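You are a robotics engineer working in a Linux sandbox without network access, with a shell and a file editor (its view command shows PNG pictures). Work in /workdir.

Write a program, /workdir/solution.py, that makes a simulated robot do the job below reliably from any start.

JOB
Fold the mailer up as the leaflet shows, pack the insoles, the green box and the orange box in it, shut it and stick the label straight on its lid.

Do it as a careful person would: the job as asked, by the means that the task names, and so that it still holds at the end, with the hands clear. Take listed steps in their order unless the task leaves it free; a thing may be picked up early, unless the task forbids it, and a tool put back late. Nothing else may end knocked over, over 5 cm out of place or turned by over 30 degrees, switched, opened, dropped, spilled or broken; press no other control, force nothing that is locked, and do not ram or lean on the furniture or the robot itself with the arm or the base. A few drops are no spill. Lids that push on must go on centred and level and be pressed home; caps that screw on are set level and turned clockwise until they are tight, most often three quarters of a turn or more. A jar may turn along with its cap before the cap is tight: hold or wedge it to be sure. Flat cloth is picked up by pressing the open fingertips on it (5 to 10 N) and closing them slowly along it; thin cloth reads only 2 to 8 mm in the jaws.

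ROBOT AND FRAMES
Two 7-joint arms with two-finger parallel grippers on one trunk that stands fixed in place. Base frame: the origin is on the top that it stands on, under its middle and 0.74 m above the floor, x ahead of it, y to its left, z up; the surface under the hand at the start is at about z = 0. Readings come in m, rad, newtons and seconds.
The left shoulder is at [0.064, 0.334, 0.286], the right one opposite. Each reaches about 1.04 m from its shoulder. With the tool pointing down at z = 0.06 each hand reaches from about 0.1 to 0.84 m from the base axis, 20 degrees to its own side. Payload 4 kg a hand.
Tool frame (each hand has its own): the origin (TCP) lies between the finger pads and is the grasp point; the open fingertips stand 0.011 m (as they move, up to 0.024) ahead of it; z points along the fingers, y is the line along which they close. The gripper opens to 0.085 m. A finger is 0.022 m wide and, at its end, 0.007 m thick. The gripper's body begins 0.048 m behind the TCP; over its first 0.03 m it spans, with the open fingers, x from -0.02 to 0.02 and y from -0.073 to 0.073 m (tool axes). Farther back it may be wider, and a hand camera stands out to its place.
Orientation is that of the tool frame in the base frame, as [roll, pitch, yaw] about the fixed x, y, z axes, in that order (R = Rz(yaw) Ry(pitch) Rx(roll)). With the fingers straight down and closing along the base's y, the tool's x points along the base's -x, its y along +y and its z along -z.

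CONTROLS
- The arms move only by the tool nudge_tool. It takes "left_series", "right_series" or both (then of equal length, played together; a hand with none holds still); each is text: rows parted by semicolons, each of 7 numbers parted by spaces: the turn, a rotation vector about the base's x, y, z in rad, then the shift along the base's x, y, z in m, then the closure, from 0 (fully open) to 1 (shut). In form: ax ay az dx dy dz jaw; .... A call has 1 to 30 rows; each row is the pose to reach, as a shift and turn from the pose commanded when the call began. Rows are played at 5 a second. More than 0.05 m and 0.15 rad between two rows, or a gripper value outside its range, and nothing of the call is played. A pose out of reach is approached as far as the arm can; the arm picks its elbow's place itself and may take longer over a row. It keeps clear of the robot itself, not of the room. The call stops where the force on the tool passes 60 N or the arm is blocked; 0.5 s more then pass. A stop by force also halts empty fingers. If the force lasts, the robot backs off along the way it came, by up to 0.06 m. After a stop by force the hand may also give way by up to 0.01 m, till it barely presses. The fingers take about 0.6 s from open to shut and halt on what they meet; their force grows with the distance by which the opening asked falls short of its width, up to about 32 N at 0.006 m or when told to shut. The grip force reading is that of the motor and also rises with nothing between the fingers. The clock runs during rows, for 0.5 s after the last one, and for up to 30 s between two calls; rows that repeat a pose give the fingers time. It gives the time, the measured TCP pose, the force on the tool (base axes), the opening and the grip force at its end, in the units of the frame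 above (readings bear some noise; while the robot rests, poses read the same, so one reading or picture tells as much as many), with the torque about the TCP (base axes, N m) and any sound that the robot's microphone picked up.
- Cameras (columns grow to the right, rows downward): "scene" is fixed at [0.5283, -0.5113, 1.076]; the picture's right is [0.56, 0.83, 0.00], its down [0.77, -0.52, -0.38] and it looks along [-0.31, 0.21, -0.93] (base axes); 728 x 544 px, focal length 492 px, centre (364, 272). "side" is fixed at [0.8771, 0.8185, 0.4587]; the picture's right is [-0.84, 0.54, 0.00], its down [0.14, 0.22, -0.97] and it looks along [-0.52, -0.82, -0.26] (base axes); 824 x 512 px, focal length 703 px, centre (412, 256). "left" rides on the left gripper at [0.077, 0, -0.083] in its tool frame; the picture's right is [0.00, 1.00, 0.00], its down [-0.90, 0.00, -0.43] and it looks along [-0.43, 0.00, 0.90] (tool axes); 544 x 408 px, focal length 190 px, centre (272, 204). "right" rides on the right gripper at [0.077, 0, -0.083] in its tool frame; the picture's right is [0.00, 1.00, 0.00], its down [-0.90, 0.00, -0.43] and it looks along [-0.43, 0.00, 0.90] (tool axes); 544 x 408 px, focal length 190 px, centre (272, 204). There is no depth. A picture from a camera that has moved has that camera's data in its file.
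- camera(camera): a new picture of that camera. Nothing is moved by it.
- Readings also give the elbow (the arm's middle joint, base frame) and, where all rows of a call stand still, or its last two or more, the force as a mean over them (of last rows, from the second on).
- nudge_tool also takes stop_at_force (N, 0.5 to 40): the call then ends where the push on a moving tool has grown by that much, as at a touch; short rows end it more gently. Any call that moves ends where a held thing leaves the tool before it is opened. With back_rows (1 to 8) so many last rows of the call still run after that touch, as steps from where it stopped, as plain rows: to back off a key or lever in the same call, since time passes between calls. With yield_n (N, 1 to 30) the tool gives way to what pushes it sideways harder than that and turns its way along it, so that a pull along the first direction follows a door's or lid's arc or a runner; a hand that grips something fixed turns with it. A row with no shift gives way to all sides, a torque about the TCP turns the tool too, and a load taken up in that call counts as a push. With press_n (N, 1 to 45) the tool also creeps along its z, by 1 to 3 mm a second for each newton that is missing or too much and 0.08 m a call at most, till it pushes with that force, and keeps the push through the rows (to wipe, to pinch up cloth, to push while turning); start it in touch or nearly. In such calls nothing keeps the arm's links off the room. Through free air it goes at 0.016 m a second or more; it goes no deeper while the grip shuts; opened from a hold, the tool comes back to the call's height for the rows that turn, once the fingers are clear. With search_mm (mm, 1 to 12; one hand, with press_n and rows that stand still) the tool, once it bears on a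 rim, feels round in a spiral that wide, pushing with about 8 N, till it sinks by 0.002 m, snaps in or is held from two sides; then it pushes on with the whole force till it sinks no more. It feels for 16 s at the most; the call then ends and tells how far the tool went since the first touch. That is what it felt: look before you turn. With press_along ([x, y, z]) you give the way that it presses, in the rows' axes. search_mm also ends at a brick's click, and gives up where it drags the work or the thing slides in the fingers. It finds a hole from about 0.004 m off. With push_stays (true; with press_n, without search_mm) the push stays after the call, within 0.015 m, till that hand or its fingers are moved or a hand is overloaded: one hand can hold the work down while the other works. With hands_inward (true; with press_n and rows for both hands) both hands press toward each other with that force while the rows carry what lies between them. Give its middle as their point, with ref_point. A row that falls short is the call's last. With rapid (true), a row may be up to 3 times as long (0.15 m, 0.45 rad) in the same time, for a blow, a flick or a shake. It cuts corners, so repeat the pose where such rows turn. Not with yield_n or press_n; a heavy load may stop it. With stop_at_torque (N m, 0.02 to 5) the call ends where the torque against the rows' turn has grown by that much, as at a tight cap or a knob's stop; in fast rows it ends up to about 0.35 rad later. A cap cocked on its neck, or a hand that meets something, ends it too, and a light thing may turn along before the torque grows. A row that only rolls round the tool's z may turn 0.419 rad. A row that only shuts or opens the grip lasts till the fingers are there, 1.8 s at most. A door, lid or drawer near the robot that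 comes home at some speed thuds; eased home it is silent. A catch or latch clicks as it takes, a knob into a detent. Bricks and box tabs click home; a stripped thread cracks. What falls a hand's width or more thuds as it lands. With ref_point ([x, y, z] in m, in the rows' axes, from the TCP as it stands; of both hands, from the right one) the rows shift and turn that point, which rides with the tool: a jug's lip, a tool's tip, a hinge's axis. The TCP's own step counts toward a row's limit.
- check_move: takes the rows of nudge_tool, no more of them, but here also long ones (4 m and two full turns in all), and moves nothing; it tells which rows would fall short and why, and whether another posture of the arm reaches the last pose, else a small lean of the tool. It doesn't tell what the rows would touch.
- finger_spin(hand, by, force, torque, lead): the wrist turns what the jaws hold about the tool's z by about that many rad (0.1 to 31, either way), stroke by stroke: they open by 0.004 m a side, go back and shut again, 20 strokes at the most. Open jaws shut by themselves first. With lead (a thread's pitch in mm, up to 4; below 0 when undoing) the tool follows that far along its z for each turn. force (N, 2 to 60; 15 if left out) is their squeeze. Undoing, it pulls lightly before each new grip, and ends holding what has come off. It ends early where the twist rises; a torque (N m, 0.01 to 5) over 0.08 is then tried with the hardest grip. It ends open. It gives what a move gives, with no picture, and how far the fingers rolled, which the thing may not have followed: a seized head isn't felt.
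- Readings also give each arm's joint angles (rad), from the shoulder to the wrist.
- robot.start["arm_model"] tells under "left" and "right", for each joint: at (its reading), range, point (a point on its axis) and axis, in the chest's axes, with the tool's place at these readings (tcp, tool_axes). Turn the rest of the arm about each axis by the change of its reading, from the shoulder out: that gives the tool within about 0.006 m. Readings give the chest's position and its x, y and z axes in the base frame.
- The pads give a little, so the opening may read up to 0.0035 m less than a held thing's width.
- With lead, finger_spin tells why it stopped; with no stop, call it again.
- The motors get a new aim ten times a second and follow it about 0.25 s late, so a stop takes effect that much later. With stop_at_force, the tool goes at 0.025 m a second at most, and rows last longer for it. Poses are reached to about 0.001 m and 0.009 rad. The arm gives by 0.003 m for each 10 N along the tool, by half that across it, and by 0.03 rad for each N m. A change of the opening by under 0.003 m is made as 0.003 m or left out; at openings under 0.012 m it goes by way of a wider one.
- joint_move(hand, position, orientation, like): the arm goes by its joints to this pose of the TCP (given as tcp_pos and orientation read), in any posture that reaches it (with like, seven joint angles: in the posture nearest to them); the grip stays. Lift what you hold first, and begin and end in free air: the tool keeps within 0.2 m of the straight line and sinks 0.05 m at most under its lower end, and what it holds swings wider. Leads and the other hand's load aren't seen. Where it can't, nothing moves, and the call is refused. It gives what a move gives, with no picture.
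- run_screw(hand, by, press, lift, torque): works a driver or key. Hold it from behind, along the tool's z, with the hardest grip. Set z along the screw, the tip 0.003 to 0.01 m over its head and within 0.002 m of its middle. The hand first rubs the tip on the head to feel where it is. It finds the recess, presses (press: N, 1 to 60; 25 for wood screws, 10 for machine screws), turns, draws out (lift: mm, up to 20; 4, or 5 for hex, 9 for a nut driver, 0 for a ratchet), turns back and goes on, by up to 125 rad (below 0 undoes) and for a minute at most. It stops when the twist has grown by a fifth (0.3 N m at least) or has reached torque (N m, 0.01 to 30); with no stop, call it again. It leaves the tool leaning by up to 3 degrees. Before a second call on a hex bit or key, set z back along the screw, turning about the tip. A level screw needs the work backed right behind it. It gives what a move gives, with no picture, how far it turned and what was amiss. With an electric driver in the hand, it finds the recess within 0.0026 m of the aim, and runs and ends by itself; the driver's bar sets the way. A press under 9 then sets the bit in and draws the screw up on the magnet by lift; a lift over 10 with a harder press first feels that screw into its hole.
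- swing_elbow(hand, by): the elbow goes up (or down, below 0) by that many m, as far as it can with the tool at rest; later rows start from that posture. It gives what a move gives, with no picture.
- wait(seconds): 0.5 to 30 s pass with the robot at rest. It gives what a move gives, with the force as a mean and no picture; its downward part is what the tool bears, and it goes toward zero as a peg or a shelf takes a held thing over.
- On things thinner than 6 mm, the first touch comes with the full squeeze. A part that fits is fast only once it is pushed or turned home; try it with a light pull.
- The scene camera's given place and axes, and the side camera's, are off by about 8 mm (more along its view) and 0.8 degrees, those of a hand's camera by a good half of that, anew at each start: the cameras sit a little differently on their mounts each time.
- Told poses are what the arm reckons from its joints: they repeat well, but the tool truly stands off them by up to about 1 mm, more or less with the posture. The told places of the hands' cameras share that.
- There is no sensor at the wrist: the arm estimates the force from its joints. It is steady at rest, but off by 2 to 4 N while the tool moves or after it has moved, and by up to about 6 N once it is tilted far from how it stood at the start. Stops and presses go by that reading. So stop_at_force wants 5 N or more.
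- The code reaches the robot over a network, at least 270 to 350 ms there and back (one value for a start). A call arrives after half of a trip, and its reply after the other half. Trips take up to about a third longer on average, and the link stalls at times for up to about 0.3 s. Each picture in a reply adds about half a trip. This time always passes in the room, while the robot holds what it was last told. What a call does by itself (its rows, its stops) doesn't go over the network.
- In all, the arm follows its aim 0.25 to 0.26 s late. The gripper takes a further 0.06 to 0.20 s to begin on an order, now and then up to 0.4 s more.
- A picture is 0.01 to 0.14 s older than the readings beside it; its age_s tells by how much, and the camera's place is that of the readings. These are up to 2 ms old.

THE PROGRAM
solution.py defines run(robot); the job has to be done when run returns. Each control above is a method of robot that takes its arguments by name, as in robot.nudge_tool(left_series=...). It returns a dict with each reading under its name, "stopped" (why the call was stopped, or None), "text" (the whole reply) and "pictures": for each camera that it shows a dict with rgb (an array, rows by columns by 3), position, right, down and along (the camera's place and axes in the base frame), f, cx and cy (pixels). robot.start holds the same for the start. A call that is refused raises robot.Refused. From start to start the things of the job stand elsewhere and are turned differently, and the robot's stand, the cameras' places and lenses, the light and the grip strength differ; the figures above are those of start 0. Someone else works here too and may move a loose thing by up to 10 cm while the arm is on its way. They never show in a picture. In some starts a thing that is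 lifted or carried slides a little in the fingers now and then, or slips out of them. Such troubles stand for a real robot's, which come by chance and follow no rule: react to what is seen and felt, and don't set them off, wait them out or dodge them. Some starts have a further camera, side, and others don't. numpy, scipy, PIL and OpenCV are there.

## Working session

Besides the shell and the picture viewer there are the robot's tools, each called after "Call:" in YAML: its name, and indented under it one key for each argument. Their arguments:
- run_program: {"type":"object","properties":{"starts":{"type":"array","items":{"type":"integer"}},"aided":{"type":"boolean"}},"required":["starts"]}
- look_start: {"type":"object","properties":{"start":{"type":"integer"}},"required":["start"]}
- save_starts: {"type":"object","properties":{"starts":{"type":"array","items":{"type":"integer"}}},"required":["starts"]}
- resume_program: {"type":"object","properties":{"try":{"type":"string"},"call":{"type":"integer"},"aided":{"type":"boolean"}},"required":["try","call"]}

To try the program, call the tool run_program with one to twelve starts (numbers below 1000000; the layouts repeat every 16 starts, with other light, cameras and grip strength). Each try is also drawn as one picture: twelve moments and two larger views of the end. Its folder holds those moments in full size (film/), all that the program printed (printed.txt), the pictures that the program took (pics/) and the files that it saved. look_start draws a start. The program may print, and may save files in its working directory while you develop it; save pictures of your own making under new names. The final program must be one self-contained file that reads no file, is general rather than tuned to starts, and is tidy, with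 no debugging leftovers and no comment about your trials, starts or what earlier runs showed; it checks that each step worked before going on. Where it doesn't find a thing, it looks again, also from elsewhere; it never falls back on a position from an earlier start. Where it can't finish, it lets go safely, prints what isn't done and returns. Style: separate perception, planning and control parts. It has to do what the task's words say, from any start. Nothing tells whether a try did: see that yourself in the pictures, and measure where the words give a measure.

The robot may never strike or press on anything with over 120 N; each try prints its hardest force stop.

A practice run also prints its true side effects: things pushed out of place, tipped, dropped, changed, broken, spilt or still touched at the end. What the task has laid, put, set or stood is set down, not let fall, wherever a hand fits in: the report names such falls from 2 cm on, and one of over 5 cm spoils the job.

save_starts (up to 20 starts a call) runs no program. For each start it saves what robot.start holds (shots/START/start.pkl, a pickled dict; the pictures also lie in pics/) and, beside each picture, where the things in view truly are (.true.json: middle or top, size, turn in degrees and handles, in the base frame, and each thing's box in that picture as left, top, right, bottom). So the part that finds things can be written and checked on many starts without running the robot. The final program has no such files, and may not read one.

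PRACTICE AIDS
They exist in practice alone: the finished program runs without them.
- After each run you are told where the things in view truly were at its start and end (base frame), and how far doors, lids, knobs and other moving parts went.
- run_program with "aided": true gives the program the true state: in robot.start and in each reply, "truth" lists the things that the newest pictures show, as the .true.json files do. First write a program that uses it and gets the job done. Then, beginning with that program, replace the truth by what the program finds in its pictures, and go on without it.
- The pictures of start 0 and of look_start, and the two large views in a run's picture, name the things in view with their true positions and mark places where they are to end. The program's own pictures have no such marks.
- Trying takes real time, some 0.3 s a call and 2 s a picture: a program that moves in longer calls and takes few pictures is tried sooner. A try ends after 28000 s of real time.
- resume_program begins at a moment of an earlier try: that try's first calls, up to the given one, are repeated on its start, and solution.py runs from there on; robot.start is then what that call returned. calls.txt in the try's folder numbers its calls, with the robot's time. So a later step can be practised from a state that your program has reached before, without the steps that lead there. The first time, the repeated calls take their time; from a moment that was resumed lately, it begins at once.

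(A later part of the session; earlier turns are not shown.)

```bash
cd /workdir && cat src/a_geom.py src/b_model.py src/k_kin.py
```

```text
"""Folds the mailer, packs the goods in it, shuts it and sticks the label on its lid.

The parts: geometry, models of the things, perception, planning, control.
Lengths are in metres and angles in radians, except in mm(), at(), leaning() and the fold angles,
which take millimetres and degrees.
"""
import contextlib
import copy
import itertools
import re
from collections import namedtuple
from functools import partial
from types import SimpleNamespace

import cv2
import numpy as np
from scipy import ndimage, optimize
from scipy.spatial.transform import Rotation

# ======================================================================================================
# Geometry
# ======================================================================================================

HANDS = ("left", "right")
HAND_AT = {1: "left", -1: "right"}
X, Y, Z = np.eye(3)
rad, deg = np.radians, np.degrees


class Trouble(Exception):
    """A step did not work."""


def vec(*values):
    return np.array(values, float)


def mm(*values):
    return vec(*values) / 1000


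def norm(v):
    return np.linalg.norm(v, axis=-1)


def unit(v):
    return v / np.maximum(norm(v), 1e-12)[..., None]


def wrap(angle, period=2 * np.pi):
    return (angle + period / 2) % period - period / 2


def swung(start, toward, degrees):
    """A direction turned from one unit vector toward another that is square to it."""
    return start * np.cos(rad(degrees)) + toward * np.sin(rad(degrees))


def turn(axis, angle):
    """The matrix of a turn about a unit axis."""
    x, y, z = axis
    k = np.array([[0, -z, y], [z, 0, -x], [-y, x, 0]])
    return np.eye(3) + np.sin(angle) * k + (1 - np.cos(angle)) * k @ k


def turn_by(vector):
    return turn(unit(vector), norm(vector))


def turn_between(start, end):
    return Rotation.from_matrix(end @ start.T).as_rotvec()


class Place:
    """Where a thing lies on the bench: its middle and its turn about the vertical."""

    def __init__(self, x, y, yaw):
        self.origin = vec(x, y, 0)
        self.yaw = wrap(yaw)
        self.axes = turn(Z, yaw)

    def to_base(self, points):
        return points @ self.axes.T + self.origin

    def to_own(self, points):
        return (points - self.origin) @ self.axes

    def moved(self, x, y, yaw):
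        """The place after a shift along its own axes and a turn."""
        return Place(*self.to_base(vec(x, y, 0))[:2], self.yaw + yaw)

    def distance(self, other, period=2 * np.pi):
        """About how far the points of a hand-sized thing lie apart at the two places."""
        return norm(self.origin - other.origin) + 0.1 * abs(wrap(self.yaw - other.yaw, period))

    def carry(self, poses):
        """Poses that are given in the thing's own frame, in the base frame; numbers among them stay."""
        return [Pose(self.to_base(p.tip), self.axes @ p.axes, p.gap) if isinstance(p, Pose) else p for p in poses]

    def own_pose(self, pose):
        return Pose(self.to_own(pose.tip), self.axes.T @ pose.axes, pose.gap)


def finger_reach(gap):
    """How far the fingertips stand ahead of the TCP: they swing on links."""
    return np.sqrt(0.0575 ** 2 - (max(gap, 0) / 2 - 0.0057) ** 2) - 0.0332


class Pose:
    """A hand: the point between its fingertips, its tool axes (columns) and its opening."""

    def __init__(self, tip, axes, gap=0.0):
        self.tip, self.axes, self.gap = tip, axes, gap

    @classmethod
    def from_tcp(cls, tcp, axes, gap):
        return cls(tcp + axes[:, 2] * finger_reach(gap), axes, gap)

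    @property
    def tcp(self):
        return self.tip - self.axes[:, 2] * finger_reach(self.gap)

    def shifted(self, by):
        return Pose(self.tip + by, self.axes, self.gap)

    def backed(self, distance):
        return self.shifted(-distance * self.axes[:, 2])

    def at_height(self, z):
        return self.shifted((z - self.tip[2]) * Z)

    def opened(self, gap):
        """Another opening, with the fingertips kept at their depth."""
        return Pose(self.tip, self.axes, gap)

    def squeezing(self):
        """Told to shut on something as wide as the opening, so that the hand stays where it is."""
        return Pose.from_tcp(self.tcp, self.axes, 0)

    def turned(self, rotation, pivot):
        return Pose(pivot + rotation @ (self.tip - pivot), rotation @ self.axes, self.gap)

    def toward(self, end, share):
        swing = turn_by(share * turn_between(self.axes, end.axes))
        return Pose(self.tip + share * (end.tip - self.tip), swing @ self.axes,
                    self.gap + share * (end.gap - self.gap))


def at(x, y, z, axes, gap=0):
    return Pose(mm(x, y, z), axes, gap / 1000)


def pointing(fingers, camera):
    """Tool axes with the fingers along a direction and the camera on the given side."""
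    z = unit(fingers)
    x = unit(camera - z * (camera @ z))
    return np.column_stack([x, np.cross(z, x), z])


def leaning(toward_x, toward_y, camera=-Y):
    """Tool axes with the fingers down and the wrist leaning by so many degrees toward x and y."""
    return pointing(-vec(np.tan(rad(toward_x)), np.tan(rad(toward_y)), 1), camera)


# ======================================================================================================
# Models of the things
# ======================================================================================================

FULL_GAP = 0.085
PAD = mm(11, 7.5)  # half the width of a fingertip, and its thickness
CARD = 0.003
RIM = 0.0635  # the height of the folded mailer

# The mailer's own frame: the origin lies under the middle of its floor, y points to the lid, x to side 1.
# A panel hangs on its parent by a crease; hinge is that crease's point nearest to the origin.
# All in mm on the flat blank.
Panel = namedtuple("Panel", "parent hinge outline")


def both_sides(*half):
    return [(-x, y) for x, y in half[::-1]] + list(half)


def both_ends(*half):
    return [(x, -y) for x, y in half] + list(half[::-1])


def mailer_panels():
    panels = {
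        "floor": Panel(None, (0, 0), both_sides((93, -49), (93, 49))),
        "front": Panel("floor", (0, -49), both_sides((4, -100), (9, -104), (10.5, -110), (90, -110), (90, -49))),
        "back": Panel("floor", (0, 49), both_sides((90, 110), (90, 49))),
        "lid": Panel("back", (0, 110), both_sides((82.5, 205), (82.5, 110))),
        "tuck": Panel("lid", (0, 205), both_sides((57, 259), (71, 253), (77, 239), (77, 205))),
    }
    ear = [(90, 52.5), (130.5, 52.5), (134.5, 56.5), (134.5, 91.5), (109, 107), (90, 107)]
    for side in (1, -1):
        for name, parent, hinge, outline in (
                ("front ear", "front", 90, [(x, -y) for x, y in ear]),
                ("back ear", "back", 90, ear),
                ("wing", "lid", 82.5, [(82.5, 112), (100, 118), (118, 131), (133.5, 152), (133.5, 180), (82.5, 198)]),
                ("outer", "floor", 93, both_ends((93, 50), (154, 50))),
                ("top", ("outer", side), 154, both_ends((154, 46.5), (161, 46.5))),
                ("inner", ("top", side), 161, both_ends((161, 46.5), (220, 44), (220, 9.5), (222, 9.5)))):
            panels[name, side] = Panel(parent, (side * hinge, 0), [(side * x, y) for x, y in outline])
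    return panels


PANELS = mailer_panels()
SLOTS = [both_ends((side * 84, 11), (side * 88.5, 11)) for side in (1, -1)]


def folded(folds):
    """For each panel its turn and shift from the flat blank, with the creases bent by the given degrees."""
    frames = {}
    for name, panel in PANELS.items():
        axes, shift = frames[name] = frames.get(panel.parent, (np.eye(3), np.zeros(3)))
        if folds.get(name):
            x, y = panel.hinge
            bent = axes @ turn((np.sign(y), -np.sign(x), 0), rad(folds[name]))
            frames[name] = bent, shift + (axes - bent) @ (x / 1000, y / 1000, CARD / 2)
    return frames


def panel_corners(folds):
    """For each panel its corners, halfway through the card, in the mailer's frame."""
    frames = folded(folds)
    return {name: np.array([mm(x, y, 0) + CARD / 2 * Z for x, y in panel.outline]) @ frames[name][0].T + frames[name][1]
            for name, panel in PANELS.items()}


# grip: where along its length the thing is carried; play: how much wider than it the fingers open to let it go.
Goods = namedtuple("Goods", "name length width grip play")
GOODS = (Goods("insoles", 0.139, 0.050, -0.018, 0.001),
         Goods("green box", 0.075, 0.054, 0.0, 0.005),
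         Goods("orange box", 0.070, 0.046, 0.0, 0.006))
GOODS_HEIGHT = 0.016
INSOLE_ENDS = ([(-30, 22), (-52, 23), (-65, 16), (-70, 5), (-65, -6), (-52, -13), (-30, -14.5)],
               [(10, 22), (35, 25.5), (55, 20), (66, 11), (70, 0), (65, -12), (50, -22), (30, -26), (10, -24)])
BOARD = 0.009

# The label's own frame: x along its length, y toward its feeder.
LABEL = mm(100, 66)
FEEDER_HEIGHT = 0.0755


GRIPPER_BALLS = 9


def hand_balls(pose):
    """Balls (x, y, z, radius) that together cover a hand: first its gripper, then its wrist and camera."""
    half = 1000 * pose.gap / 2
    balls = [(0, side * y, -back, radius) for side in (1, -1)
             for y, back, radius in ((half + 2, 10, 12), (half + 8, 30, 15), (half + 12, 52, 23), (45, 88, 26))]
    balls += [(0, 0, -back, 46) for back in (110, 150, 200, 250, 300, 335)]
    balls += [(-30, 0, -130, 28), (75, 0, -128, 30), (55, 0, -185, 45)]
    balls = np.array(balls) / 1000
    return np.column_stack([balls[:, :3] @ pose.axes.T + pose.tip, balls[:, 3]])


# ======================================================================================================
# Planning: the arms and the room
# ======================================================================================================

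ROW_TIME = 0.2
ROW_TURN = 0.145
TOP_SPEED = 0.245
WRIST_RANGE = (0.25, 0.71)  # from the shoulder

# A hand and the poses that it goes through; a number among them sets the speed from there on.
Way = namedtuple("Way", "hand poses")


def rows_along(start, poses, speed):
    """One pose a row, from a start through the given poses."""
    rows = []
    for goal in poses:
        if not isinstance(goal, Pose):
            speed = goal
            continue
        length = max(norm(goal.tcp - start.tcp), norm(goal.tip - start.tip))
        count = max(length / (speed * ROW_TIME), norm(turn_between(start.axes, goal.axes)) / ROW_TURN)
        count = max(1, int(np.ceil(count - 1e-6)))
        rows += [start.toward(goal, (k + 1) / count) for k in range(count)]
        start = goal
    return rows


class Arm:
    """The kinematics of one arm, from the model that the robot gives."""

    def __init__(self, model, chest):
        frame, shift, points, axes = np.eye(3), chest, [], []
        for point, axis, angle in zip(np.array(model["point"]), unit(np.array(model["axis"])), model["at"]):
            points.append(frame @ point + shift)
            axes.append(frame @ axis)
            frame = frame @ turn(axis, -angle)
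            shift = points[-1] - frame @ point
        # With all joints at zero, as reckoned above, the arm points straight up.
        heights = [point[2] for point in (*points[1::2], frame @ model["tcp"] + shift)]
        self.shoulder = vec(*points[0][:2], heights[0])
        self.upper, self.lower, self.hand = np.diff(heights)
        self.signs = np.sign(np.sum(axes, axis=1))
        self.tool = frame @ np.transpose(model["tool_axes"])

    def reach(self, pose):
        """From the shoulder to the wrist."""
        return pose.tcp - self.hand * pose.axes[:, 2] - self.shoulder

    def posture(self, pose, swivel):
        """The joint angles for a pose, with the elbow swung from its highest place forward by an angle."""
        reach = self.reach(pose)
        line, length = unit(reach), norm(reach)
        along = (self.upper ** 2 - self.lower ** 2 + length ** 2) / (2 * length)
        across = max((turn(line, angle) @ unit(Z - line * line[2]) for angle in (swivel, -swivel)), key=X.dot)
        elbow = along * line + np.sqrt(max(self.upper ** 2 - along ** 2, 0)) * across
        frame, angles = np.eye(3), []
        for link in (elbow, reach - elbow, pose.axes[:, 2]):
            x, y, z = frame.T @ link
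            angles += [np.arctan2(y, x), np.arctan2(np.hypot(x, y), z)]
            frame = frame @ turn(Z, angles[-2]) @ turn(Y, angles[-1])
        rest = frame.T @ pose.axes @ self.tool.T
        return vec(*angles, np.arctan2(rest[1, 0], rest[0, 0])) * self.signs

    def roll(self, pose):
        """How far the camera is turned from facing away from the shoulder; the wrist cannot pass half a turn."""
        reach = self.reach(pose)
        upright = Rotation.align_vectors([-Z], [pose.axes[:, 2]])[0].apply(pose.axes[:, 0])
        return wrap(np.arctan2(upright[1], upright[0]) - np.arctan2(reach[1], reach[0]))

    def free_way(self, start, end):
        """Rows through free air that roll the wrist the possible way round and keep it off the shoulder."""
        middle = start.toward(end, 0.5)
        if abs(wrap(self.roll(middle) - (self.roll(start) + self.roll(end)) / 2)) > np.pi / 2:
            middle = Pose(middle.tip, middle.axes @ turn(Z, np.pi), middle.gap)
        rows = rows_along(start, [middle, end], 0.85 * TOP_SPEED)
        for k, pose in enumerate(rows[:-1]):
            reach = self.reach(pose)
            outward = reach * [1, 1, 0]
            needed = np.sqrt(max((WRIST_RANGE[0] + 0.01) ** 2 - reach[2] ** 2, 0.18 ** 2))
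            rows[k] = pose.shifted(unit(outward) * max(0, needed - norm(outward)))
        return rows_along(start, rows, TOP_SPEED)


class Block(namedtuple("Block", "place half height rounding")):
    """Something that stands on the bench: an upright box, grown all round by its rounding."""

    def distance(self, points):
        outside = np.abs(self.place.to_own(points)) - [*self.half, self.height]
        return norm(np.maximum(outside, 0)) + np.minimum(outside.max(axis=-1), 0) - self.rounding


def feeder_block(label):
    return Block(label.moved(0, 0.0375, 0), mm(60, 70.5), FEEDER_HEIGHT, 0)


def mailer_block(mailer):
    return Block(mailer, mm(95, 53), RIM, 0)


def goods_block(goods, seen):
    return Block(seen.place, (goods.length / 2, goods.width / 2), seen.top, 0)


def board_block(goods, place):
    """The part of the board around one of the goods."""
    return Block(place, (0.09, goods.width / 2 + 0.03), BOARD, 0)


class Room:
    """Rates plans by the arms' reach and by how clear the hands and the card keep of what stands about."""

    MARGIN = 0.012
    ARM_TO_TRUNK = 0.07

    def __init__(self, arms):
        self.arms = arms
        trunk = Place(0, 0, 0)
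        self.robot = [Block(Place(*arm.shoulder[:2], 0), (0, 0), arm.shoulder[2], 0.046) for arm in arms.values()]
        self.robot += [Block(trunk, (0, 0), 1, 0.02), Block(trunk, (0.03, 0), 0.07, 0.04)]
        self.things = {}
        self.bench_front = np.inf

    def sweep(self, plan):
        """What a plan takes up, in its own frame: balls, each hand's wrist places, and the points pressed on."""
        poses = {hand: [pose for way in vars(plan).values() if isinstance(way, Way) and way.hand == hand
                        for pose in way.poses if isinstance(pose, Pose)] for hand in HANDS}
        balls = [hand_balls(pose) for hand in HANDS for pose in poses[hand]]
        for folds in getattr(plan, "shapes", []):
            for corners in panel_corners(folds).values():
                rim = np.linspace(corners, np.roll(corners, 1, axis=0), 4, endpoint=False).reshape(-1, 3)
                balls.append(np.column_stack([rim, np.full(len(rim), -self.MARGIN / 2)]))
        balls = np.vstack(balls)
        balls = balls[np.unique(np.round(balls / 0.006), axis=0, return_index=True)[1]]
        wrists = {arm: np.reshape([arm.reach(pose) + arm.shoulder for pose in poses[hand]], (-1, 3))
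                  for hand, arm in self.arms.items()}
        bearing = np.array([mm(0, -15, 0), *getattr(plan, "bearing", [])])
        return balls, wrists, bearing, hasattr(plan, "swivel")

    def lack(self, sweep, place, but=()):
        """By how much, in all, a plan at a place falls short of reach, of clearance and of bench to bear on."""
        balls, wrists, bearing, swivelled = sweep
        centres = place.to_base(balls[:, :3])
        blocks = self.robot + [block for name, block in self.things.items() if name not in but]
        spare = [block.distance(centres) - balls[:, 3] for block in blocks]
        for arm, points in wrists.items():
            reach = place.to_base(points) - arm.shoulder
            spare += [norm(reach) - WRIST_RANGE[0] + self.MARGIN / 2, WRIST_RANGE[1] - norm(reach)]
            if not swivelled:
                share = np.clip(-(reach[:, :2] @ arm.shoulder[:2]) / norm(reach[:, :2]) ** 2, 0, 1)
                spare.append(norm(arm.shoulder[:2] + share[:, None] * reach[:, :2]) - self.ARM_TO_TRUNK)
        spare.append(self.bench_front + self.MARGIN / 2 - place.to_base(bearing)[:, 0])
        return norm([self.MARGIN - values.min(initial=self.MARGIN) for values in spare])

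    def best_plan(self, plans, place, but=()):
        """The first of some plans that fits at a place, else the one that fits best."""
        return min(plans, key=lambda plan: self.lack(self.sweep(plan), place, but))

    def best_place(self, plans, handy):
        """Where the mailer should lie for some plans: as near to a handy place as there is room."""
        sweeps = [self.sweep(plan) for plan in plans]

        def cost(place):
            return 1000 * sum(self.lack(sweep, place) ** 2 for sweep in sweeps) + place.distance(handy)

        best = handy
        for step, count in ((0.03, 3), (0.012, 2), (0.004, 2)):
            steps = step * np.arange(-count, count + 1)
            best = min((best.moved(x, y, 4 * yaw) for x, y, yaw in itertools.product(steps, repeat=3)), key=cost)
        return best
```

```bash
cd /workdir && cat src/m_plans.py
```

```text
# ======================================================================================================
# Planning: the strokes, in the mailer's own frame
# ======================================================================================================
# A plan holds named ways, the shapes that the card goes through, and the points that bear on the bench.
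# A crease keeps about 0.6 of its farthest bend, so each one is bent well past where it is to stay.

AROUND_TRUNK = 0.8  # how far an elbow swings forward to let its hand work behind the mailer
WALLS_UP = {"front": 85, "back": 85, "tuck": 22}
TRAY = {**WALLS_UP, **{(name, side): 90 for name in ("front ear", "back ear", "outer", "top", "inner")
                       for side in (1, -1)}}


def leading_corner(axes, direction):
    """From the middle of the shut fingertips to their edge that leads in a direction."""
    pull = direction @ axes[:, :2]
    return axes[:, :2] @ (np.where(abs(pull) > 0.02, np.sign(pull), 0) * PAD)


def pushing(hinge, out, radius, angle, axes):
    """Shut fingertips behind a panel that rises from the bench, touching it at a radius from its crease."""
    ahead, along = swung(out, Z, angle + 90), np.cross(out, Z)
    corner = leading_corner(axes, ahead)
    return Pose(hinge + radius * swung(out, Z, angle) - ahead * CARD / 2 - corner + along * (along @ corner), axes)


def sweeping(hinge, out, inward, radius, angle, axes):
    """Shut fingers beside a flap that swings from out toward inward, at a radius from its crease."""
    ahead = swung(out, inward, angle + 90)
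    standoff = CARD / 2 + leading_corner(axes, ahead) @ ahead
    return Pose(hinge + radius * swung(out, inward, angle) - ahead * standoff, axes)


def plan_lift(side, hinge, out, length, axes, press):
    """Raises a flat panel by its edge: a fingertip pushes the edge toward the crease and carries it up by
    friction, while the other hand presses the blank on the bench."""
    worker, holder = HAND_AT[side], HAND_AT[-side]
    foot = hinge + out * (leading_corner(axes, out) @ out) + Z * (leading_corner(axes, Z) @ Z - 0.001)

    def edge(beyond, angle=0):
        return Pose(foot + (length + beyond) * swung(out, Z, angle), axes)

    above = edge(0.008).shifted(0.03 * Z)
    arc = [edge(-0.0075, angle) for angle in range(0, 61, 5)]
    return SimpleNamespace(
        worker_comes=Way(worker, [above.at_height(0.12), above]),
        holder_comes=Way(holder, [press.at_height(0.12), press.at_height(0.03)]),
        hold=Way(holder, [press]),
        lift=Way(worker, [above, edge(0.006).shifted(0.008 * Z), 0.03, edge(0.004), arc[0], 0.45 * length, *arc]),
        leave=Way(worker, [0.12, edge(0.023, 60)]),
        radial=swung(out, Z, 60), bearing=[press.tip])


def plans_front():
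    """The ways to fold the front wall, the better ones first."""
    return [plan_front(side, x, lean, holder_lean)
            for lean, holder_lean, x, side in itertools.product((0, 10), (0, 8, 16), (22, 45), (-1, 1))]


def plan_front(side, x, lean, holder_lean):
    """Folds the front wall up."""
    plan = plan_lift(side, mm(-side * x, -49, 0), -Y, 0.060, leaning(0, -lean),
                     at(-side * (x - 2), 28, 3, leaning(-side * (35 + 0.6 * holder_lean), -holder_lean)))
    worker, x = HAND_AT[side], side * (47 - x)
    low, high = leaning(0, -20), leaning(side * 5, -35)

    def wall(angle, radius):
        return pushing(mm(x, -49, 1.5), -Y, radius / 1000, angle, high)

    plan.bend = Way(worker, [0.2, at(x, -135, 45, low), at(x, -130, 8, low), 0.08, at(x, -110, 10, low),
                             at(x, -95, 22, low), wall(60, 45), wall(90, 45), wall(115, 50), wall(128, 54),
                             wall(135, 54), 0.05, wall(135, 54).shifted(mm(0, 2, -19))])
    plan.relax = Way(worker, [wall(120, 50), wall(90, 50), wall(70, 50), 0.2, at(x + side * 35, -130, 100, high)])
    return plan


def survey_stations(hands):
    """Pairs of poses to look at the bench from: one hand over its middle, the other over its own side."""
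    middle = 1 if abs(hands["left"].tip[1]) < abs(hands["right"].tip[1]) else -1
    return [{HAND_AT[-side]: at(x, -side * (480 + y), 300, leaning(20, 0, X), 85),
             HAND_AT[side]: at(x, -side * (20 + y), 300, leaning(20, 0, X), 85)}
            for side, x, y in ((middle, 330, 0), (middle, 370, 90), (-middle, 330, 0))]


def aside(side):
    """Where a hand waits, clear of the mailer and with it in view."""
    return Way(HAND_AT[side], [at(side * 210, -80, 150, leaning(side * 20, -15), 85)])


def plan_drag(side, lean):
    """Pinches the standing front wall from above, to slide the mailer about."""
    grip = at(side * 40, -55, 38, leaning(side * lean, -7, -side * X), 40)
    return SimpleNamespace(
        comes=Way(HAND_AT[side], [grip.at_height(0.11)]),
        grip=Way(HAND_AT[side], [grip.at_height(0.09), 0.15, grip, grip.opened(0.02), *[grip.opened(0)] * 2]),
        release=Way(HAND_AT[side], [grip, grip, grip, 0.2, grip.at_height(0.11)]))


def plan_tuck_lift():
    """Raises the tuck flap a little, so that a finger gets under the lid."""
    plan = plan_lift(1, mm(0, 205, 0), Y, 0.054, leaning(0, 0), at(0, 140, 3, leaning(0, -35)))
    plan.ready = Way("left", [at(30, 120, 120, leaning(0, 0))])
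    plan.shapes, plan.swivel = [{"front": 85}], AROUND_TRUNK
    return plan


def plan_back():
    """Folds the back wall up, by a finger that starts under the tuck flap and ends on the wall itself."""
    axes, press = leaning(0, 0), at(-182, -10, 3, leaning(-22, -15))

    def flap(angle):
        radius = np.interp(angle, [1.5, 5.5, 16, 30, 45, 60, 140], [204, 202.5, 200, 197.5, 195, 194, 197])
        return Pose(mm(-30, 60, 0) + radius / 1000 * swung(Y, Z, angle), axes)

    def wall(angle, radius):
        return pushing(mm(-30, 49, 1.5), Y, radius / 1000, angle, axes)

    return SimpleNamespace(
        worker_comes=Way("left", [at(-30, 262, 60, axes)]),
        holder_comes=Way("right", [at(-60, 0, 40, leaning(-10, -20)), press.at_height(0.03)]),
        hold=Way("right", [press]),
        bend=Way("left", [at(-30, 272, 45, axes), at(-30, 272, 6, axes), 0.05, flap(1.5), flap(5.5), 0.1,
                          *map(flap, (16, 30, 45, 60, 75, 90, 105, 120, 132, 143)),
                          0.15, wall(132, 160), wall(132, 54), wall(135, 54),
                          0.05, wall(135, 54).shifted(mm(0, -2, -26))]),
        relax=Way("left", [wall(132, 54), 0.2, wall(130, 160), *map(flap, (125, 110, 95, 85)), at(0, 100, 240, axes),
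                           at(100, -100, 250, axes)]),
        shapes=[{"front": 85, "back": angle} for angle in (0, 30, 60)], bearing=[press.tip], swivel=AROUND_TRUNK)


def plan_side_lift(side):
    """Raises the end of a side's inner wall a little, so that a finger gets under that side."""
    press = at(side * 118, -5, 3, leaning(-side * 35, -12))
    plan = plan_lift(side, mm(side * 161, 0, 0), side * X, 0.061, leaning(0, -10 if side < 0 else 0), press)
    plan.holder_comes = Way(HAND_AT[-side], [press.at_height(0.09).shifted(mm(-side * 100, -30, 0)),
                                             press.at_height(0.03)])
    plan.shapes = [open_side(side)]
    return plan


def open_side(side):
    """The card's shape before a side is folded; side 1 comes first."""
    return {name: angle for name, angle in TRAY.items() if name in WALLS_UP or (side < 0 and name[1] > 0)}


def plan_clamp(side):
    """Holds the mailer, and its front wall upright, by a deep pinch, while the other hand works at a side."""
    hand, grip = HAND_AT[-side], at(-side * 45, -49, 4, leaning(-side * 25, 0, -X))
    wide, loose = grip.shifted(-0.008 * Y).opened(0.056), grip.at_height(0.008).opened(0.03)
    return SimpleNamespace(
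        comes=Way(hand, [wide.at_height(0.1)]),
        grip=Way(hand, [wide.at_height(0.09), wide.at_height(0.045), 0.05, *[grip.at_height(0.03).opened(0.013)] * 3,
                        0.04, grip.opened(0.013), grip, grip]),
        release=Way(hand, [loose, loose, loose, 0.2, loose.at_height(0.1)]),
        bearing=[grip.tip + 0.004 * Y])


def plan_ear(side, end):
    """Swings the ear of the back wall (end 1) or of the front wall (end -1) inward."""
    hand = HAND_AT[side]
    lean, low, farthest = (-24, 14, 166) if end > 0 else (0, 20, 168)
    way = [at(side * 130, end * y, 30, leaning(side * 47, lean)) for y in (90, 26)]
    for angle in (50, 75, 100, 120, farthest - 12, farthest):
        hinge = mm(side * 90, end * 49, np.interp(angle, [25, 90], [30, low]))
        axes = leaning(side * np.interp(angle, [25, 75], [45, 31]), lean)
        way.append(sweeping(hinge, side * X, -end * Y, 0.031, angle, axes))
    return SimpleNamespace(
        comes=Way(hand, [at(side * 162, y, 80 if end > 0 else 55, leaning(side * 32, lean)) for y in (0, end * 90)]),
        bend=Way(hand, way),
        relax=Way(hand, [0.15, *way[-2:-5:-1], at(side * 125, end * 15, 28, way[3].axes),
                         at(side * 155, 0, 55, way[2].axes)]))


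def plan_roll(side):
    """Raises a side's outer wall and rolls its inner wall over the ears, till the tab clicks into the floor."""
    hand, behind = HAND_AT[side], leaning(side * 20, -18)

    def inner_finger(x, z, lean, gap=0):
        axes = leaning(side * lean, -10)
        outward = axes[:, 1] * np.sign(side * axes[0, 1])
        return Pose(mm(side * x, -3, z) + outward * gap / 2000, axes, gap / 1000)

    def under(*stations):
        return [inner_finger(*vec(96, -1) + radius * swung(X, Y, angle)[:2], 35) for angle, radius in stations]

    def straddle(gap, *stations):
        return [inner_finger(*station, gap) for station in stations]

    return SimpleNamespace(
        looks=Way(hand, [at(side * 150, -10, 95, leaning(side * 25, -10), 85)]),
        goes_behind=Way(hand, [at(side * 165, 10, 122, behind), at(side * 160, 100, 122, behind),
                               at(side * 120, 100, 122, behind)]),
        right_back=Way(hand, [at(side * 120, 85, 122, behind), 0.04, *[at(side * 120, 56, 122, behind)] * 2,
                              at(side * 120, 70, 122, behind), 0.15, at(side * 165, 75, 122, behind),
                              at(side * 170, 10, 115, behind)]),
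        comes=Way(hand, straddle(0, (243, 60, 35), (238, 8, 35))),
        raise_wall=Way(hand, [0.09, *under((3, 116), (11, 111), (26, 109), (45, 108), (62, 108), (78, 108)),
                              0.15, *under((60, 108), (40, 106), (30, 98), *[(32, 79)] * 3),
                              0.08, *under((50, 78), (70, 78), (85, 78), (96, 78))]),
        curl=Way(hand, [0.03, inner_finger(100, 80, 35), *straddle(
            22, *[(100, 80, 35)] * 5, (88, 75.5, 35), (81.5, 74, 33), (75.7, 68.8, 25), (73, 60.7, 12),
            (73, 51, 3), (73, 45, -2), (74, 40, -10)), inner_finger(71, 32, -12, 28)]),
        pinch=Way(hand, [0.03, *straddle(0, *[(86, 31, -12)] * 3, (86.5, 31.5, -9), (87, 32, -6), (88, 32.5, -3),
                                         (88.5, 33, 0))]),
        rock_out=Way(hand, [0.03, *straddle(0, (89, 33.5, 3), (89, 34, 6), (88.5, 34.5, 9), (88, 35, 12))]),
        rock_in=Way(hand, [0.03, *straddle(0, (89.5, 33, 0), (90.5, 32, -4), (91.5, 31, -8), (92.5, 30, -12),
                                           (93, 29.5, -14), (93.5, 29, -16))]),
        release=Way(hand, [*[inner_finger(93.5, 29, -16).opened(0.04)] * 3,
                           at(side * 89.5, -3, 122, leaning(0, -10), 40)]),
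        shapes=[open_side(side)], bearing=[mm(side * 90, -10, 0)])


def up_lid(angle):
    """The direction from the lid's crease along a lid that is bent forward by an angle from upright."""
    return swung(Z, -Y, angle)


def on_lid(x, radius, angle, inside=0):
    """A point of the lid, or so many mm off its inner face."""
    return mm(x, 49, 62.5) + (radius * up_lid(angle) + inside * up_lid(angle + 90)) / 1000


def plan_open_lid():
    """Bends the lid back, out of the way of the hand that packs."""
    axes = leaning(-20, -40)
    way = [Pose(on_lid(-65, 80, angle, 9), axes) for angle in (0, -20, -40, -62)]
    return SimpleNamespace(
        comes=Way("right", [Pose(on_lid(-65, 80, 0, 30), axes)]),
        bend=Way("right", way),
        relax=Way("right", [*way[-2::-1], Pose(on_lid(-90, 100, 0, 40), axes)]))


def plan_packing():
    """The room that packing takes over the mailer."""
    return SimpleNamespace(
        lower=Way("right", [at(x, 0, z, leaning(0, 0, X), 60) for x in (-20, 20) for z in (35, 100)]),
        shapes=[{**TRAY, "lid": -25}])


def grips_on(goods):
    """The grips on one of the goods, in its frame, each with a cost: across it, else lengthwise or by an end."""
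    spots = [(0, goods.grip, 0, goods.width)]
    if goods.length < FULL_GAP:
        spots.append((5, 0, np.pi / 2, goods.length))
    else:
        spots += [(5, end * (goods.length / 2 - 0.014), 0, goods.width - 0.005) for end in (1, -1)]
    for (cost, x, yaw, gap), camera, lean in itertools.product(spots, (X, -X), range(-40, 41, 5)):
        axes = turn(Z, yaw) @ leaning(lean, 0, camera)
        yield cost + abs(lean) / 10, Pose(vec(x, 0, 0.005 + 0.4 * abs(axes[2, 0]) * PAD[0]), axes, gap)


def ajar(grip):
    return grip.opened(min(grip.gap + 0.014, FULL_GAP))


def plan_transfer(arm, goods, seen, mailer, neighbours):
    """How one of the goods is taken, in the base frame, and would then stand on the mailer's floor, in that frame.
    The grip keeps clear of the neighbouring blocks and of the lid, and leans as little as the arm's reach allows."""
    foot = min((0, BOARD, BOARD + GOODS_HEIGHT), key=lambda level: abs(level + GOODS_HEIGHT - seen.top))
    options = []
    for (cost, grip), flip in itertools.product(grips_on(goods), (0, np.pi)):
        (take,), (put,) = seen.place.carry([grip.shifted(foot * Z)]), Place(0, 0, flip).carry([grip])
        if put.axes[1, 0] < 0.1 and put.axes[1, 2] > -0.1:
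            lowest, = mailer.carry([put.shifted(0.03 * Z)])
            nearest = min(norm(arm.reach(pose)) for pose in (take, take.shifted(0.05 * Z), lowest))
            rolls, balls = vec(arm.roll(take), arm.roll(lowest)), hand_balls(ajar(take))
            overlap = max((balls[:, 3] - block.distance(balls[:, :3])).max() for block in neighbours)
            lack = max(0, WRIST_RANGE[0] + 0.005 - nearest) + max(0, abs(rolls).max() - 2.7) / 10 + max(0, overlap)
            options.append((cost + 1000 * lack + 0.3 * (abs(rolls[0]) + np.ptp(rolls)), overlap, take, put))
    _, overlap, take, put = min(options, key=lambda option: option[0])
    if overlap > 0.015:
        raise Trouble("there is no room to grip it")
    away = min((seen.place.origin - block.place.origin for block in neighbours), key=norm)
    return SimpleNamespace(take=take, put=put, by_an_end=abs(put.tip[0]) > 0.03, away=unit(away))


def sweep_rim(axes):
    """Pushes in what has fallen on the side wall, and ends with the mailer's inside in view."""
    return Way("right", [at(0, 0, 140, axes), at(-175, -15, 140, axes), at(-175, -15, 70, axes), 0.05,
                         at(-120, 0, 70, axes), at(-45, 0, 70, axes), 0.1, at(0, 0, 110, axes, 70)])


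def plan_wall_grip(side):
    """Holds the tray by a side wall."""
    hand, grip = HAND_AT[side], at(side * 89.5, -14, 40, leaning(0, -35), 36)
    return SimpleNamespace(
        comes=Way(hand, [grip.shifted(mm(0, -30, 60))]),
        grip=Way(hand, [grip.shifted(0.035 * Z), grip, grip.opened(0.02), *[grip.opened(0)] * 2]),
        release=Way(hand, [grip, grip, grip, grip.shifted(mm(0, -10, 45))]))


def plan_tuck(lid, tuck):
    """Creases the tuck flap: pinches its end and rolls the wrist."""
    def flap(lid, tuck, gap=0, x=-55):
        along = up_lid(lid + tuck)
        return Pose(on_lid(x, 95, lid) + 0.041 * along, pointing(X, -along), gap / 1000)

    return SimpleNamespace(
        comes=Way("right", [flap(lid, tuck, 85, -160)]),
        grip=Way("right", [0.15, flap(lid, tuck, 70, -145), flap(lid, tuck, 70), *[flap(lid, tuck)] * 2]),
        bend=Way("right", [flap(-20, 30), flap(-12, 50), flap(-5, 70), *[flap(0, a) for a in (90, 110, 125, 138)]]),
        relax=Way("right", [flap(0, 120), flap(0, 100), flap(0, 82)]),
        release=Way("right", [*[flap(0, 82, 30)] * 3, 0.2, flap(0, 82, 30, -165)]),
        shapes=[{**TRAY, "lid": -25}])


def plan_wing(side, lid=-8):
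    """Swings one of the lid's wings inward."""
    hand, axes = HAND_AT[side], pointing(vec(-side, 0.45, -0.25), -Y)

    def beside(x, inside):
        return Pose(on_lid(side * x, 52, lid, inside), axes)

    def wing(angle, give=0):
        return sweeping(on_lid(side * 82, 52, lid + give), side * X, up_lid(lid + give + 90), 0.040, angle, axes)

    return SimpleNamespace(
        comes=Way(hand, [beside(175, 30)]),
        bend=Way(hand, [0.2, beside(160, -35), 0.1, beside(120, -35), wing(0), wing(30, 5), wing(60, 5), wing(90),
                        wing(120), wing(145, -4), wing(160, -6), wing(172, -4)]),
        relax=Way(hand, [0.15, wing(150), wing(120), wing(90), beside(160, 60)]),
        shapes=[TRAY])


def plan_shut(lid=-13, tuck=80):
    """Shuts the lid with one finger on it, while the other bends the tuck flap in behind the front wall."""
    press = at(-99, -10, 61, leaning(-21, -12, -X))

    def straddle(angle, bend, on_flap, radius, loose=0):
        angle = max(angle, min(lid, 50))
        back = on_lid(25, radius, angle, -1.5)
        front = on_lid(25, 95, angle) + (on_flap * up_lid(angle + bend) - 1.5 * up_lid(angle + bend + 90)) / 1000
        across = unit(back - front)
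        front = front - across * loose / 1000
        return Pose((back + front) / 2, pointing(np.cross(across, X), -X), norm(back - front))

    def top(angle):
        return Pose(on_lid(25, 72, angle, -1.5) - 0.025 * Y, leaning(0, 0, -X), 0.05)

    first = straddle(35, min(tuck, 75), 42, 65)
    stations = [(38, 90, 39, 65), (42, 103, 35, 65), (45, 112, 31, 65), (52, 113, 30, 65), (58, 113, 30, 65),
                (63, 113, 28, 66), (70, 110, 23, 68)]
    return SimpleNamespace(
        holder_comes=Way("right", [press.shifted(mm(-40, -30, 50)), press.shifted(0.025 * Z)]),
        hold=Way("right", [press]),
        worker_comes=Way("left", [at(150, -50, 200, leaning(30, -25), 85)]),
        ready=Way("left", [at(60, 40, 215, first.axes, 85)]),
        catch=Way("left", [0.2, *[at(25, 50, z, first.axes, 85) for z in (200, 175)], 0.1,
                           at(25, 30, 140, first.axes, 85), at(25, 10, 132, first.axes, 85),
                           straddle(35, min(tuck, 75), 42, 65, loose=20)]),
        guide=Way("left", [0.02, *[first] * 3, *[straddle(*station) for station in stations for _ in range(3)]]),
        descend=Way("left", [0.2, top(70).at_height(0.2), top(70).shifted(0.03 * Z)]),
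        bend=Way("left", [0.04, *map(top, (76, 84, 90, 96, 96))]),
        relax=Way("left", [0.02, top(90), top(90).shifted(0.012 * Z), 0.1, top(90).shifted(0.07 * Z).opened(FULL_GAP)]),
        looks=Way("right", [at(-150, 0, 130, leaning(-20, -10, -X), 85)]),
        shapes=[TRAY], bearing=[mm(-90, -35, 0)])


def label_grip(side):
    """How the fingers hold the free label, in its frame."""
    fingers = swung(Y, -side * X, 25)
    return at(side * 39, -23, 0, pointing(fingers, -side * X))


def plan_peel(side):
    """Takes the label by a free corner and peels it off lengthwise; in the label's frame."""
    level = label_grip(side)
    grip = level.turned(turn(level.axes[:, 0], side * rad(22)), level.tip).at_height(FEEDER_HEIGHT + 0.0035)

    def peeled(angle, up_to):
        return grip.turned(turn(Y, -side * rad(angle)), vec(side * up_to / 1000, 0, FEEDER_HEIGHT))

    wide = grip.opened(0.03)
    way = [peeled(*station) for station in ((15, 20), (30, 17), (40, 10), (45, 0), (45, -17), (45, -35), (45, -60))]
    return SimpleNamespace(
        side=side,
        ready=Way("left", [at(side * 30, -20, 160, leaning(0, -30, -side * X), 85)]),
        comes=Way("left", [wide.backed(0.05).shifted(0.03 * Z)]),
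        grip=Way("left", [wide.backed(0.025), 0.05, wide, grip.opened(0.015), grip, grip]),
        peel=Way("left", [0.025, *way, 0.1, way[-1].shifted(0.03 * Z)]))


def plan_stick(grip):
    """Lays the label, held in a grip, on the lid, far edge first; the other hand pins it and dabs it all over."""
    axes, side = leaning(-15, -8), np.sign(grip.tip[0])
    sloping = turn(Y, side * rad(6)) @ turn(X, -rad(28)) @ grip.axes

    def held(slope, lift=0):
        far_edge = vec(grip.tip[0], LABEL[1] / 2, 0)
        return Pose(far_edge + mm(0, 0, 63 + lift) - norm(far_edge - grip.tip) * swung(Y, -Z, slope), sloping)

    def dab(x, y):
        return [0.1, at(x, y, 78, axes), 0.03, *[at(x, y, 63.5, axes)] * 2]

    laid = held(11.5)
    loose = laid.shifted(0.005 * sloping[:, 1] * np.sign(sloping[2, 1])).opened(0.01)
    return SimpleNamespace(
        comes=Way("left", [held(28, 60).shifted(mm(60, -30, 0)), held(28, 25)]),
        other_looks=Way("right", [at(-70, 35, 130, axes, 85)]),
        lay=Way("left", [held(28, 15), 0.02, held(28), held(18), laid]),
        pin=Way("right", [at(-30, 22, 110, axes), *dab(-15, 20)]),
        release=Way("left", [*[loose] * 5, 0.02, loose.shifted(mm(side * 10, -25, 0)), 0.1, loose.shifted(mm(60, -70, 40))]),
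        dab=Way("right", [at(-15, 20, 78, axes)] + [pose for y in (22, 0, -22) for x in (-30, 5, 40)
                                                    for pose in (*dab(x, y), 0.1, at(x, y, 78, axes))]),
        inspect=Way("right", [at(-15, 45, 135, axes, 85)]))


def choose_places(room):
    """Where the mailer is to lie for each stage. The handy places are where the arms' joints are most at ease."""
    def folding(side):
        return [plan_clamp(side), plan_ear(side, 1), plan_ear(side, -1), plan_roll(side)]

    stages = {
        "back": ((0.28, -0.16, 90), [plan_tuck_lift(), plan_back()]),
        ("lift", 1): ((0.28, -0.16, 90), [plan_side_lift(1), plan_clamp(1)]),
        ("roll", 1): ((0.28, -0.16, 90), folding(1)),
        ("lift", -1): ((0.255, -0.12, 103), [plan_clamp(1), plan_side_lift(-1), plan_clamp(-1)]),
        ("roll", -1): ((0.255, -0.12, 103), [*folding(-1), plan_open_lid()]),
        "pack": ((0.255, -0.16, 92), [plan_clamp(-1), plan_packing(), plan_wall_grip(1)]),
        ("wing", -1): ((0.255, -0.15, 112), [plan_wall_grip(1), plan_tuck(-24, 23), plan_wing(-1)]),
        ("wing", 1): ((0.255, -0.18, 88), [plan_wall_grip(1), plan_wall_grip(-1), plan_wing(1)]),
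        "shut": ((0.25, -0.15, 108), [plan_wall_grip(-1), plan_shut(), plan_stick(label_grip(1))]),
    }
    return {name: room.best_place(plans, Place(x, y, rad(yaw))) for name, ((x, y, yaw), plans) in stages.items()}
```

```bash
cd /workdir && cat src/p_rig.py
```

```text
# ======================================================================================================
# Control: the arms
# ======================================================================================================

MAX_ROWS = 30


class Rig:
    """Moves the two hands from pose to pose and keeps the newest readings."""

    def __init__(self, robot):
        self.robot = robot
        self.reading = robot.start
        chest = vec(*robot.start["chest position"])
        self.arms = {hand: Arm(robot.start["arm_model"][hand], chest) for hand in HANDS}
        self.aim = {hand: self.pose(hand) for hand in HANDS}
        self.clicks = 0

    def read(self, hand, name):
        return np.array(self.reading[f"{hand}_{name}"], float)

    def pose(self, hand):
        axes = Rotation.from_euler("xyz", self.read(hand, "orientation")).as_matrix()
        return Pose.from_tcp(self.read(hand, "tcp_pos"), axes, min(float(self.read(hand, "width")), FULL_GAP))

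    def settle(self, hand):
        """Takes the measured pose for the commanded one: right after a stop, and for a hand in free air."""
        now = self.pose(hand)
        self.aim[hand] = Pose.from_tcp(now.tcp, now.axes, self.aim[hand].gap)

    def picture(self, camera):
        return self.robot.camera(camera=camera)["pictures"][camera]

    def wait(self, seconds):
        self.reading = self.robot.wait(seconds=seconds)

    def row(self, hand, pose):
        aim = self.aim[hand]
        closure = np.clip(1 - pose.gap / FULL_GAP, 0, 1)
        return " ".join(f"{v:.5f}" for v in (*turn_between(aim.axes, pose.axes), *(pose.tcp - aim.tcp), closure))

    def play(self, rows, **options):
        """Plays lists of poses, one pose a row, and returns why the robot stopped, or None.
        Card that brushes off the fingers stops both hands as if it had been held; they then go on."""
        while any(rows.values()):
            count = min(MAX_ROWS, max(map(len, rows.values())))
            part = {hand: (poses + poses[-1:] * count)[:count] for hand, poses in rows.items() if poses}
            series = {f"{hand}_series": "; ".join(self.row(hand, pose) for pose in poses)
                      for hand, poses in part.items()}
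            self.reading = self.robot.nudge_tool(**series, **options)
            self.aim.update({hand: poses[-1] for hand, poses in part.items()})
            self.clicks += "click" in self.reading["text"]
            stopped = self.reading["stopped"]
            if stopped:
                meant = dict(self.aim)
                for hand in HANDS:
                    self.settle(hand)
                brushed = re.search(r"row (\d+).*left the tool", stopped)
                if not brushed:
                    return stopped
                rows = {hand: rows_along(self.aim[hand], rows.get(hand, [])[int(brushed[1]) - 1:] or [meant[hand]],
                                         TOP_SPEED) for hand in HANDS}
            elif "short by" in self.reading["text"]:
                for hand in part:
                    self.settle(hand)
                return "a pose is out of reach"
            else:
                rows = {hand: poses[count:] for hand, poses in rows.items()}
        return None

    def move(self, hand, poses, speed=0.1):
        """Moves a hand straight from pose to pose."""
        stopped = self.play({hand: rows_along(self.aim[hand], poses, speed)})
        if stopped:
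            raise Trouble(stopped)

    def travel(self, **goals):
        """Moves one hand or both through free air."""
        stopped = self.play({hand: [row for start, end in zip([self.aim[hand], *poses], poses)
                                    for row in self.arms[hand].free_way(start, end)]
                             for hand, poses in goals.items()})
        for hand in goals:
            self.settle(hand)
        if stopped:
            raise Trouble(stopped)

    def lower(self, hand, pose):
        """Moves a load toward a pose until it touches down."""
        self.play({hand: rows_along(self.aim[hand], [pose], 0.025)}, stop_at_force=6)
        self.settle(hand)

    def twisted(self, hand):
        plain = self.arms[hand].posture(self.aim[hand], 0)
        return np.abs(self.read(hand, "joint angles") - plain).max() > 0.6

    def repose(self, hand, pose, swivel=0):
        """Goes to a pose by the joints, which also puts the arm into its plain posture."""
        self.reading = self.robot.joint_move(
            hand=hand, position=pose.tcp.tolist(), like=self.arms[hand].posture(pose, swivel).tolist(),
            orientation=Rotation.from_matrix(pose.axes).as_euler("xyz").tolist())
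        self.settle(hand)
        if self.reading["stopped"]:
            raise Trouble(self.reading["stopped"])

    def let_go(self):
        """Sets down any load, opens the fingers a little, and draws each hand back and up as far as it goes."""
        for hand in sorted(HANDS, key=lambda hand: self.read(hand, "force")[2] + self.read(hand, "finger_force")):
            self.settle(hand)
            if self.read(hand, "width") > self.aim[hand].gap + 0.03 and self.read(hand, "finger_force") > 10:
                self.lower(hand, self.aim[hand].at_height(0))
            now = self.pose(hand)
            loose = Pose.from_tcp(now.tcp, now.axes, min(now.gap + 0.015, FULL_GAP))
            clear = loose.backed(0.09 * (loose.tip[2] < 0.25))
            for poses in ([loose] * 3, [clear], [0.2, clear.at_height(0.28)]):
                with contextlib.suppress(self.robot.Refused):
                    self.play({hand: rows_along(self.aim[hand], poses, 0.08)})

    def raise_elbow(self, hand):
        self.reading = self.robot.swing_elbow(hand=hand, by=0.3)
        self.settle(hand)
```

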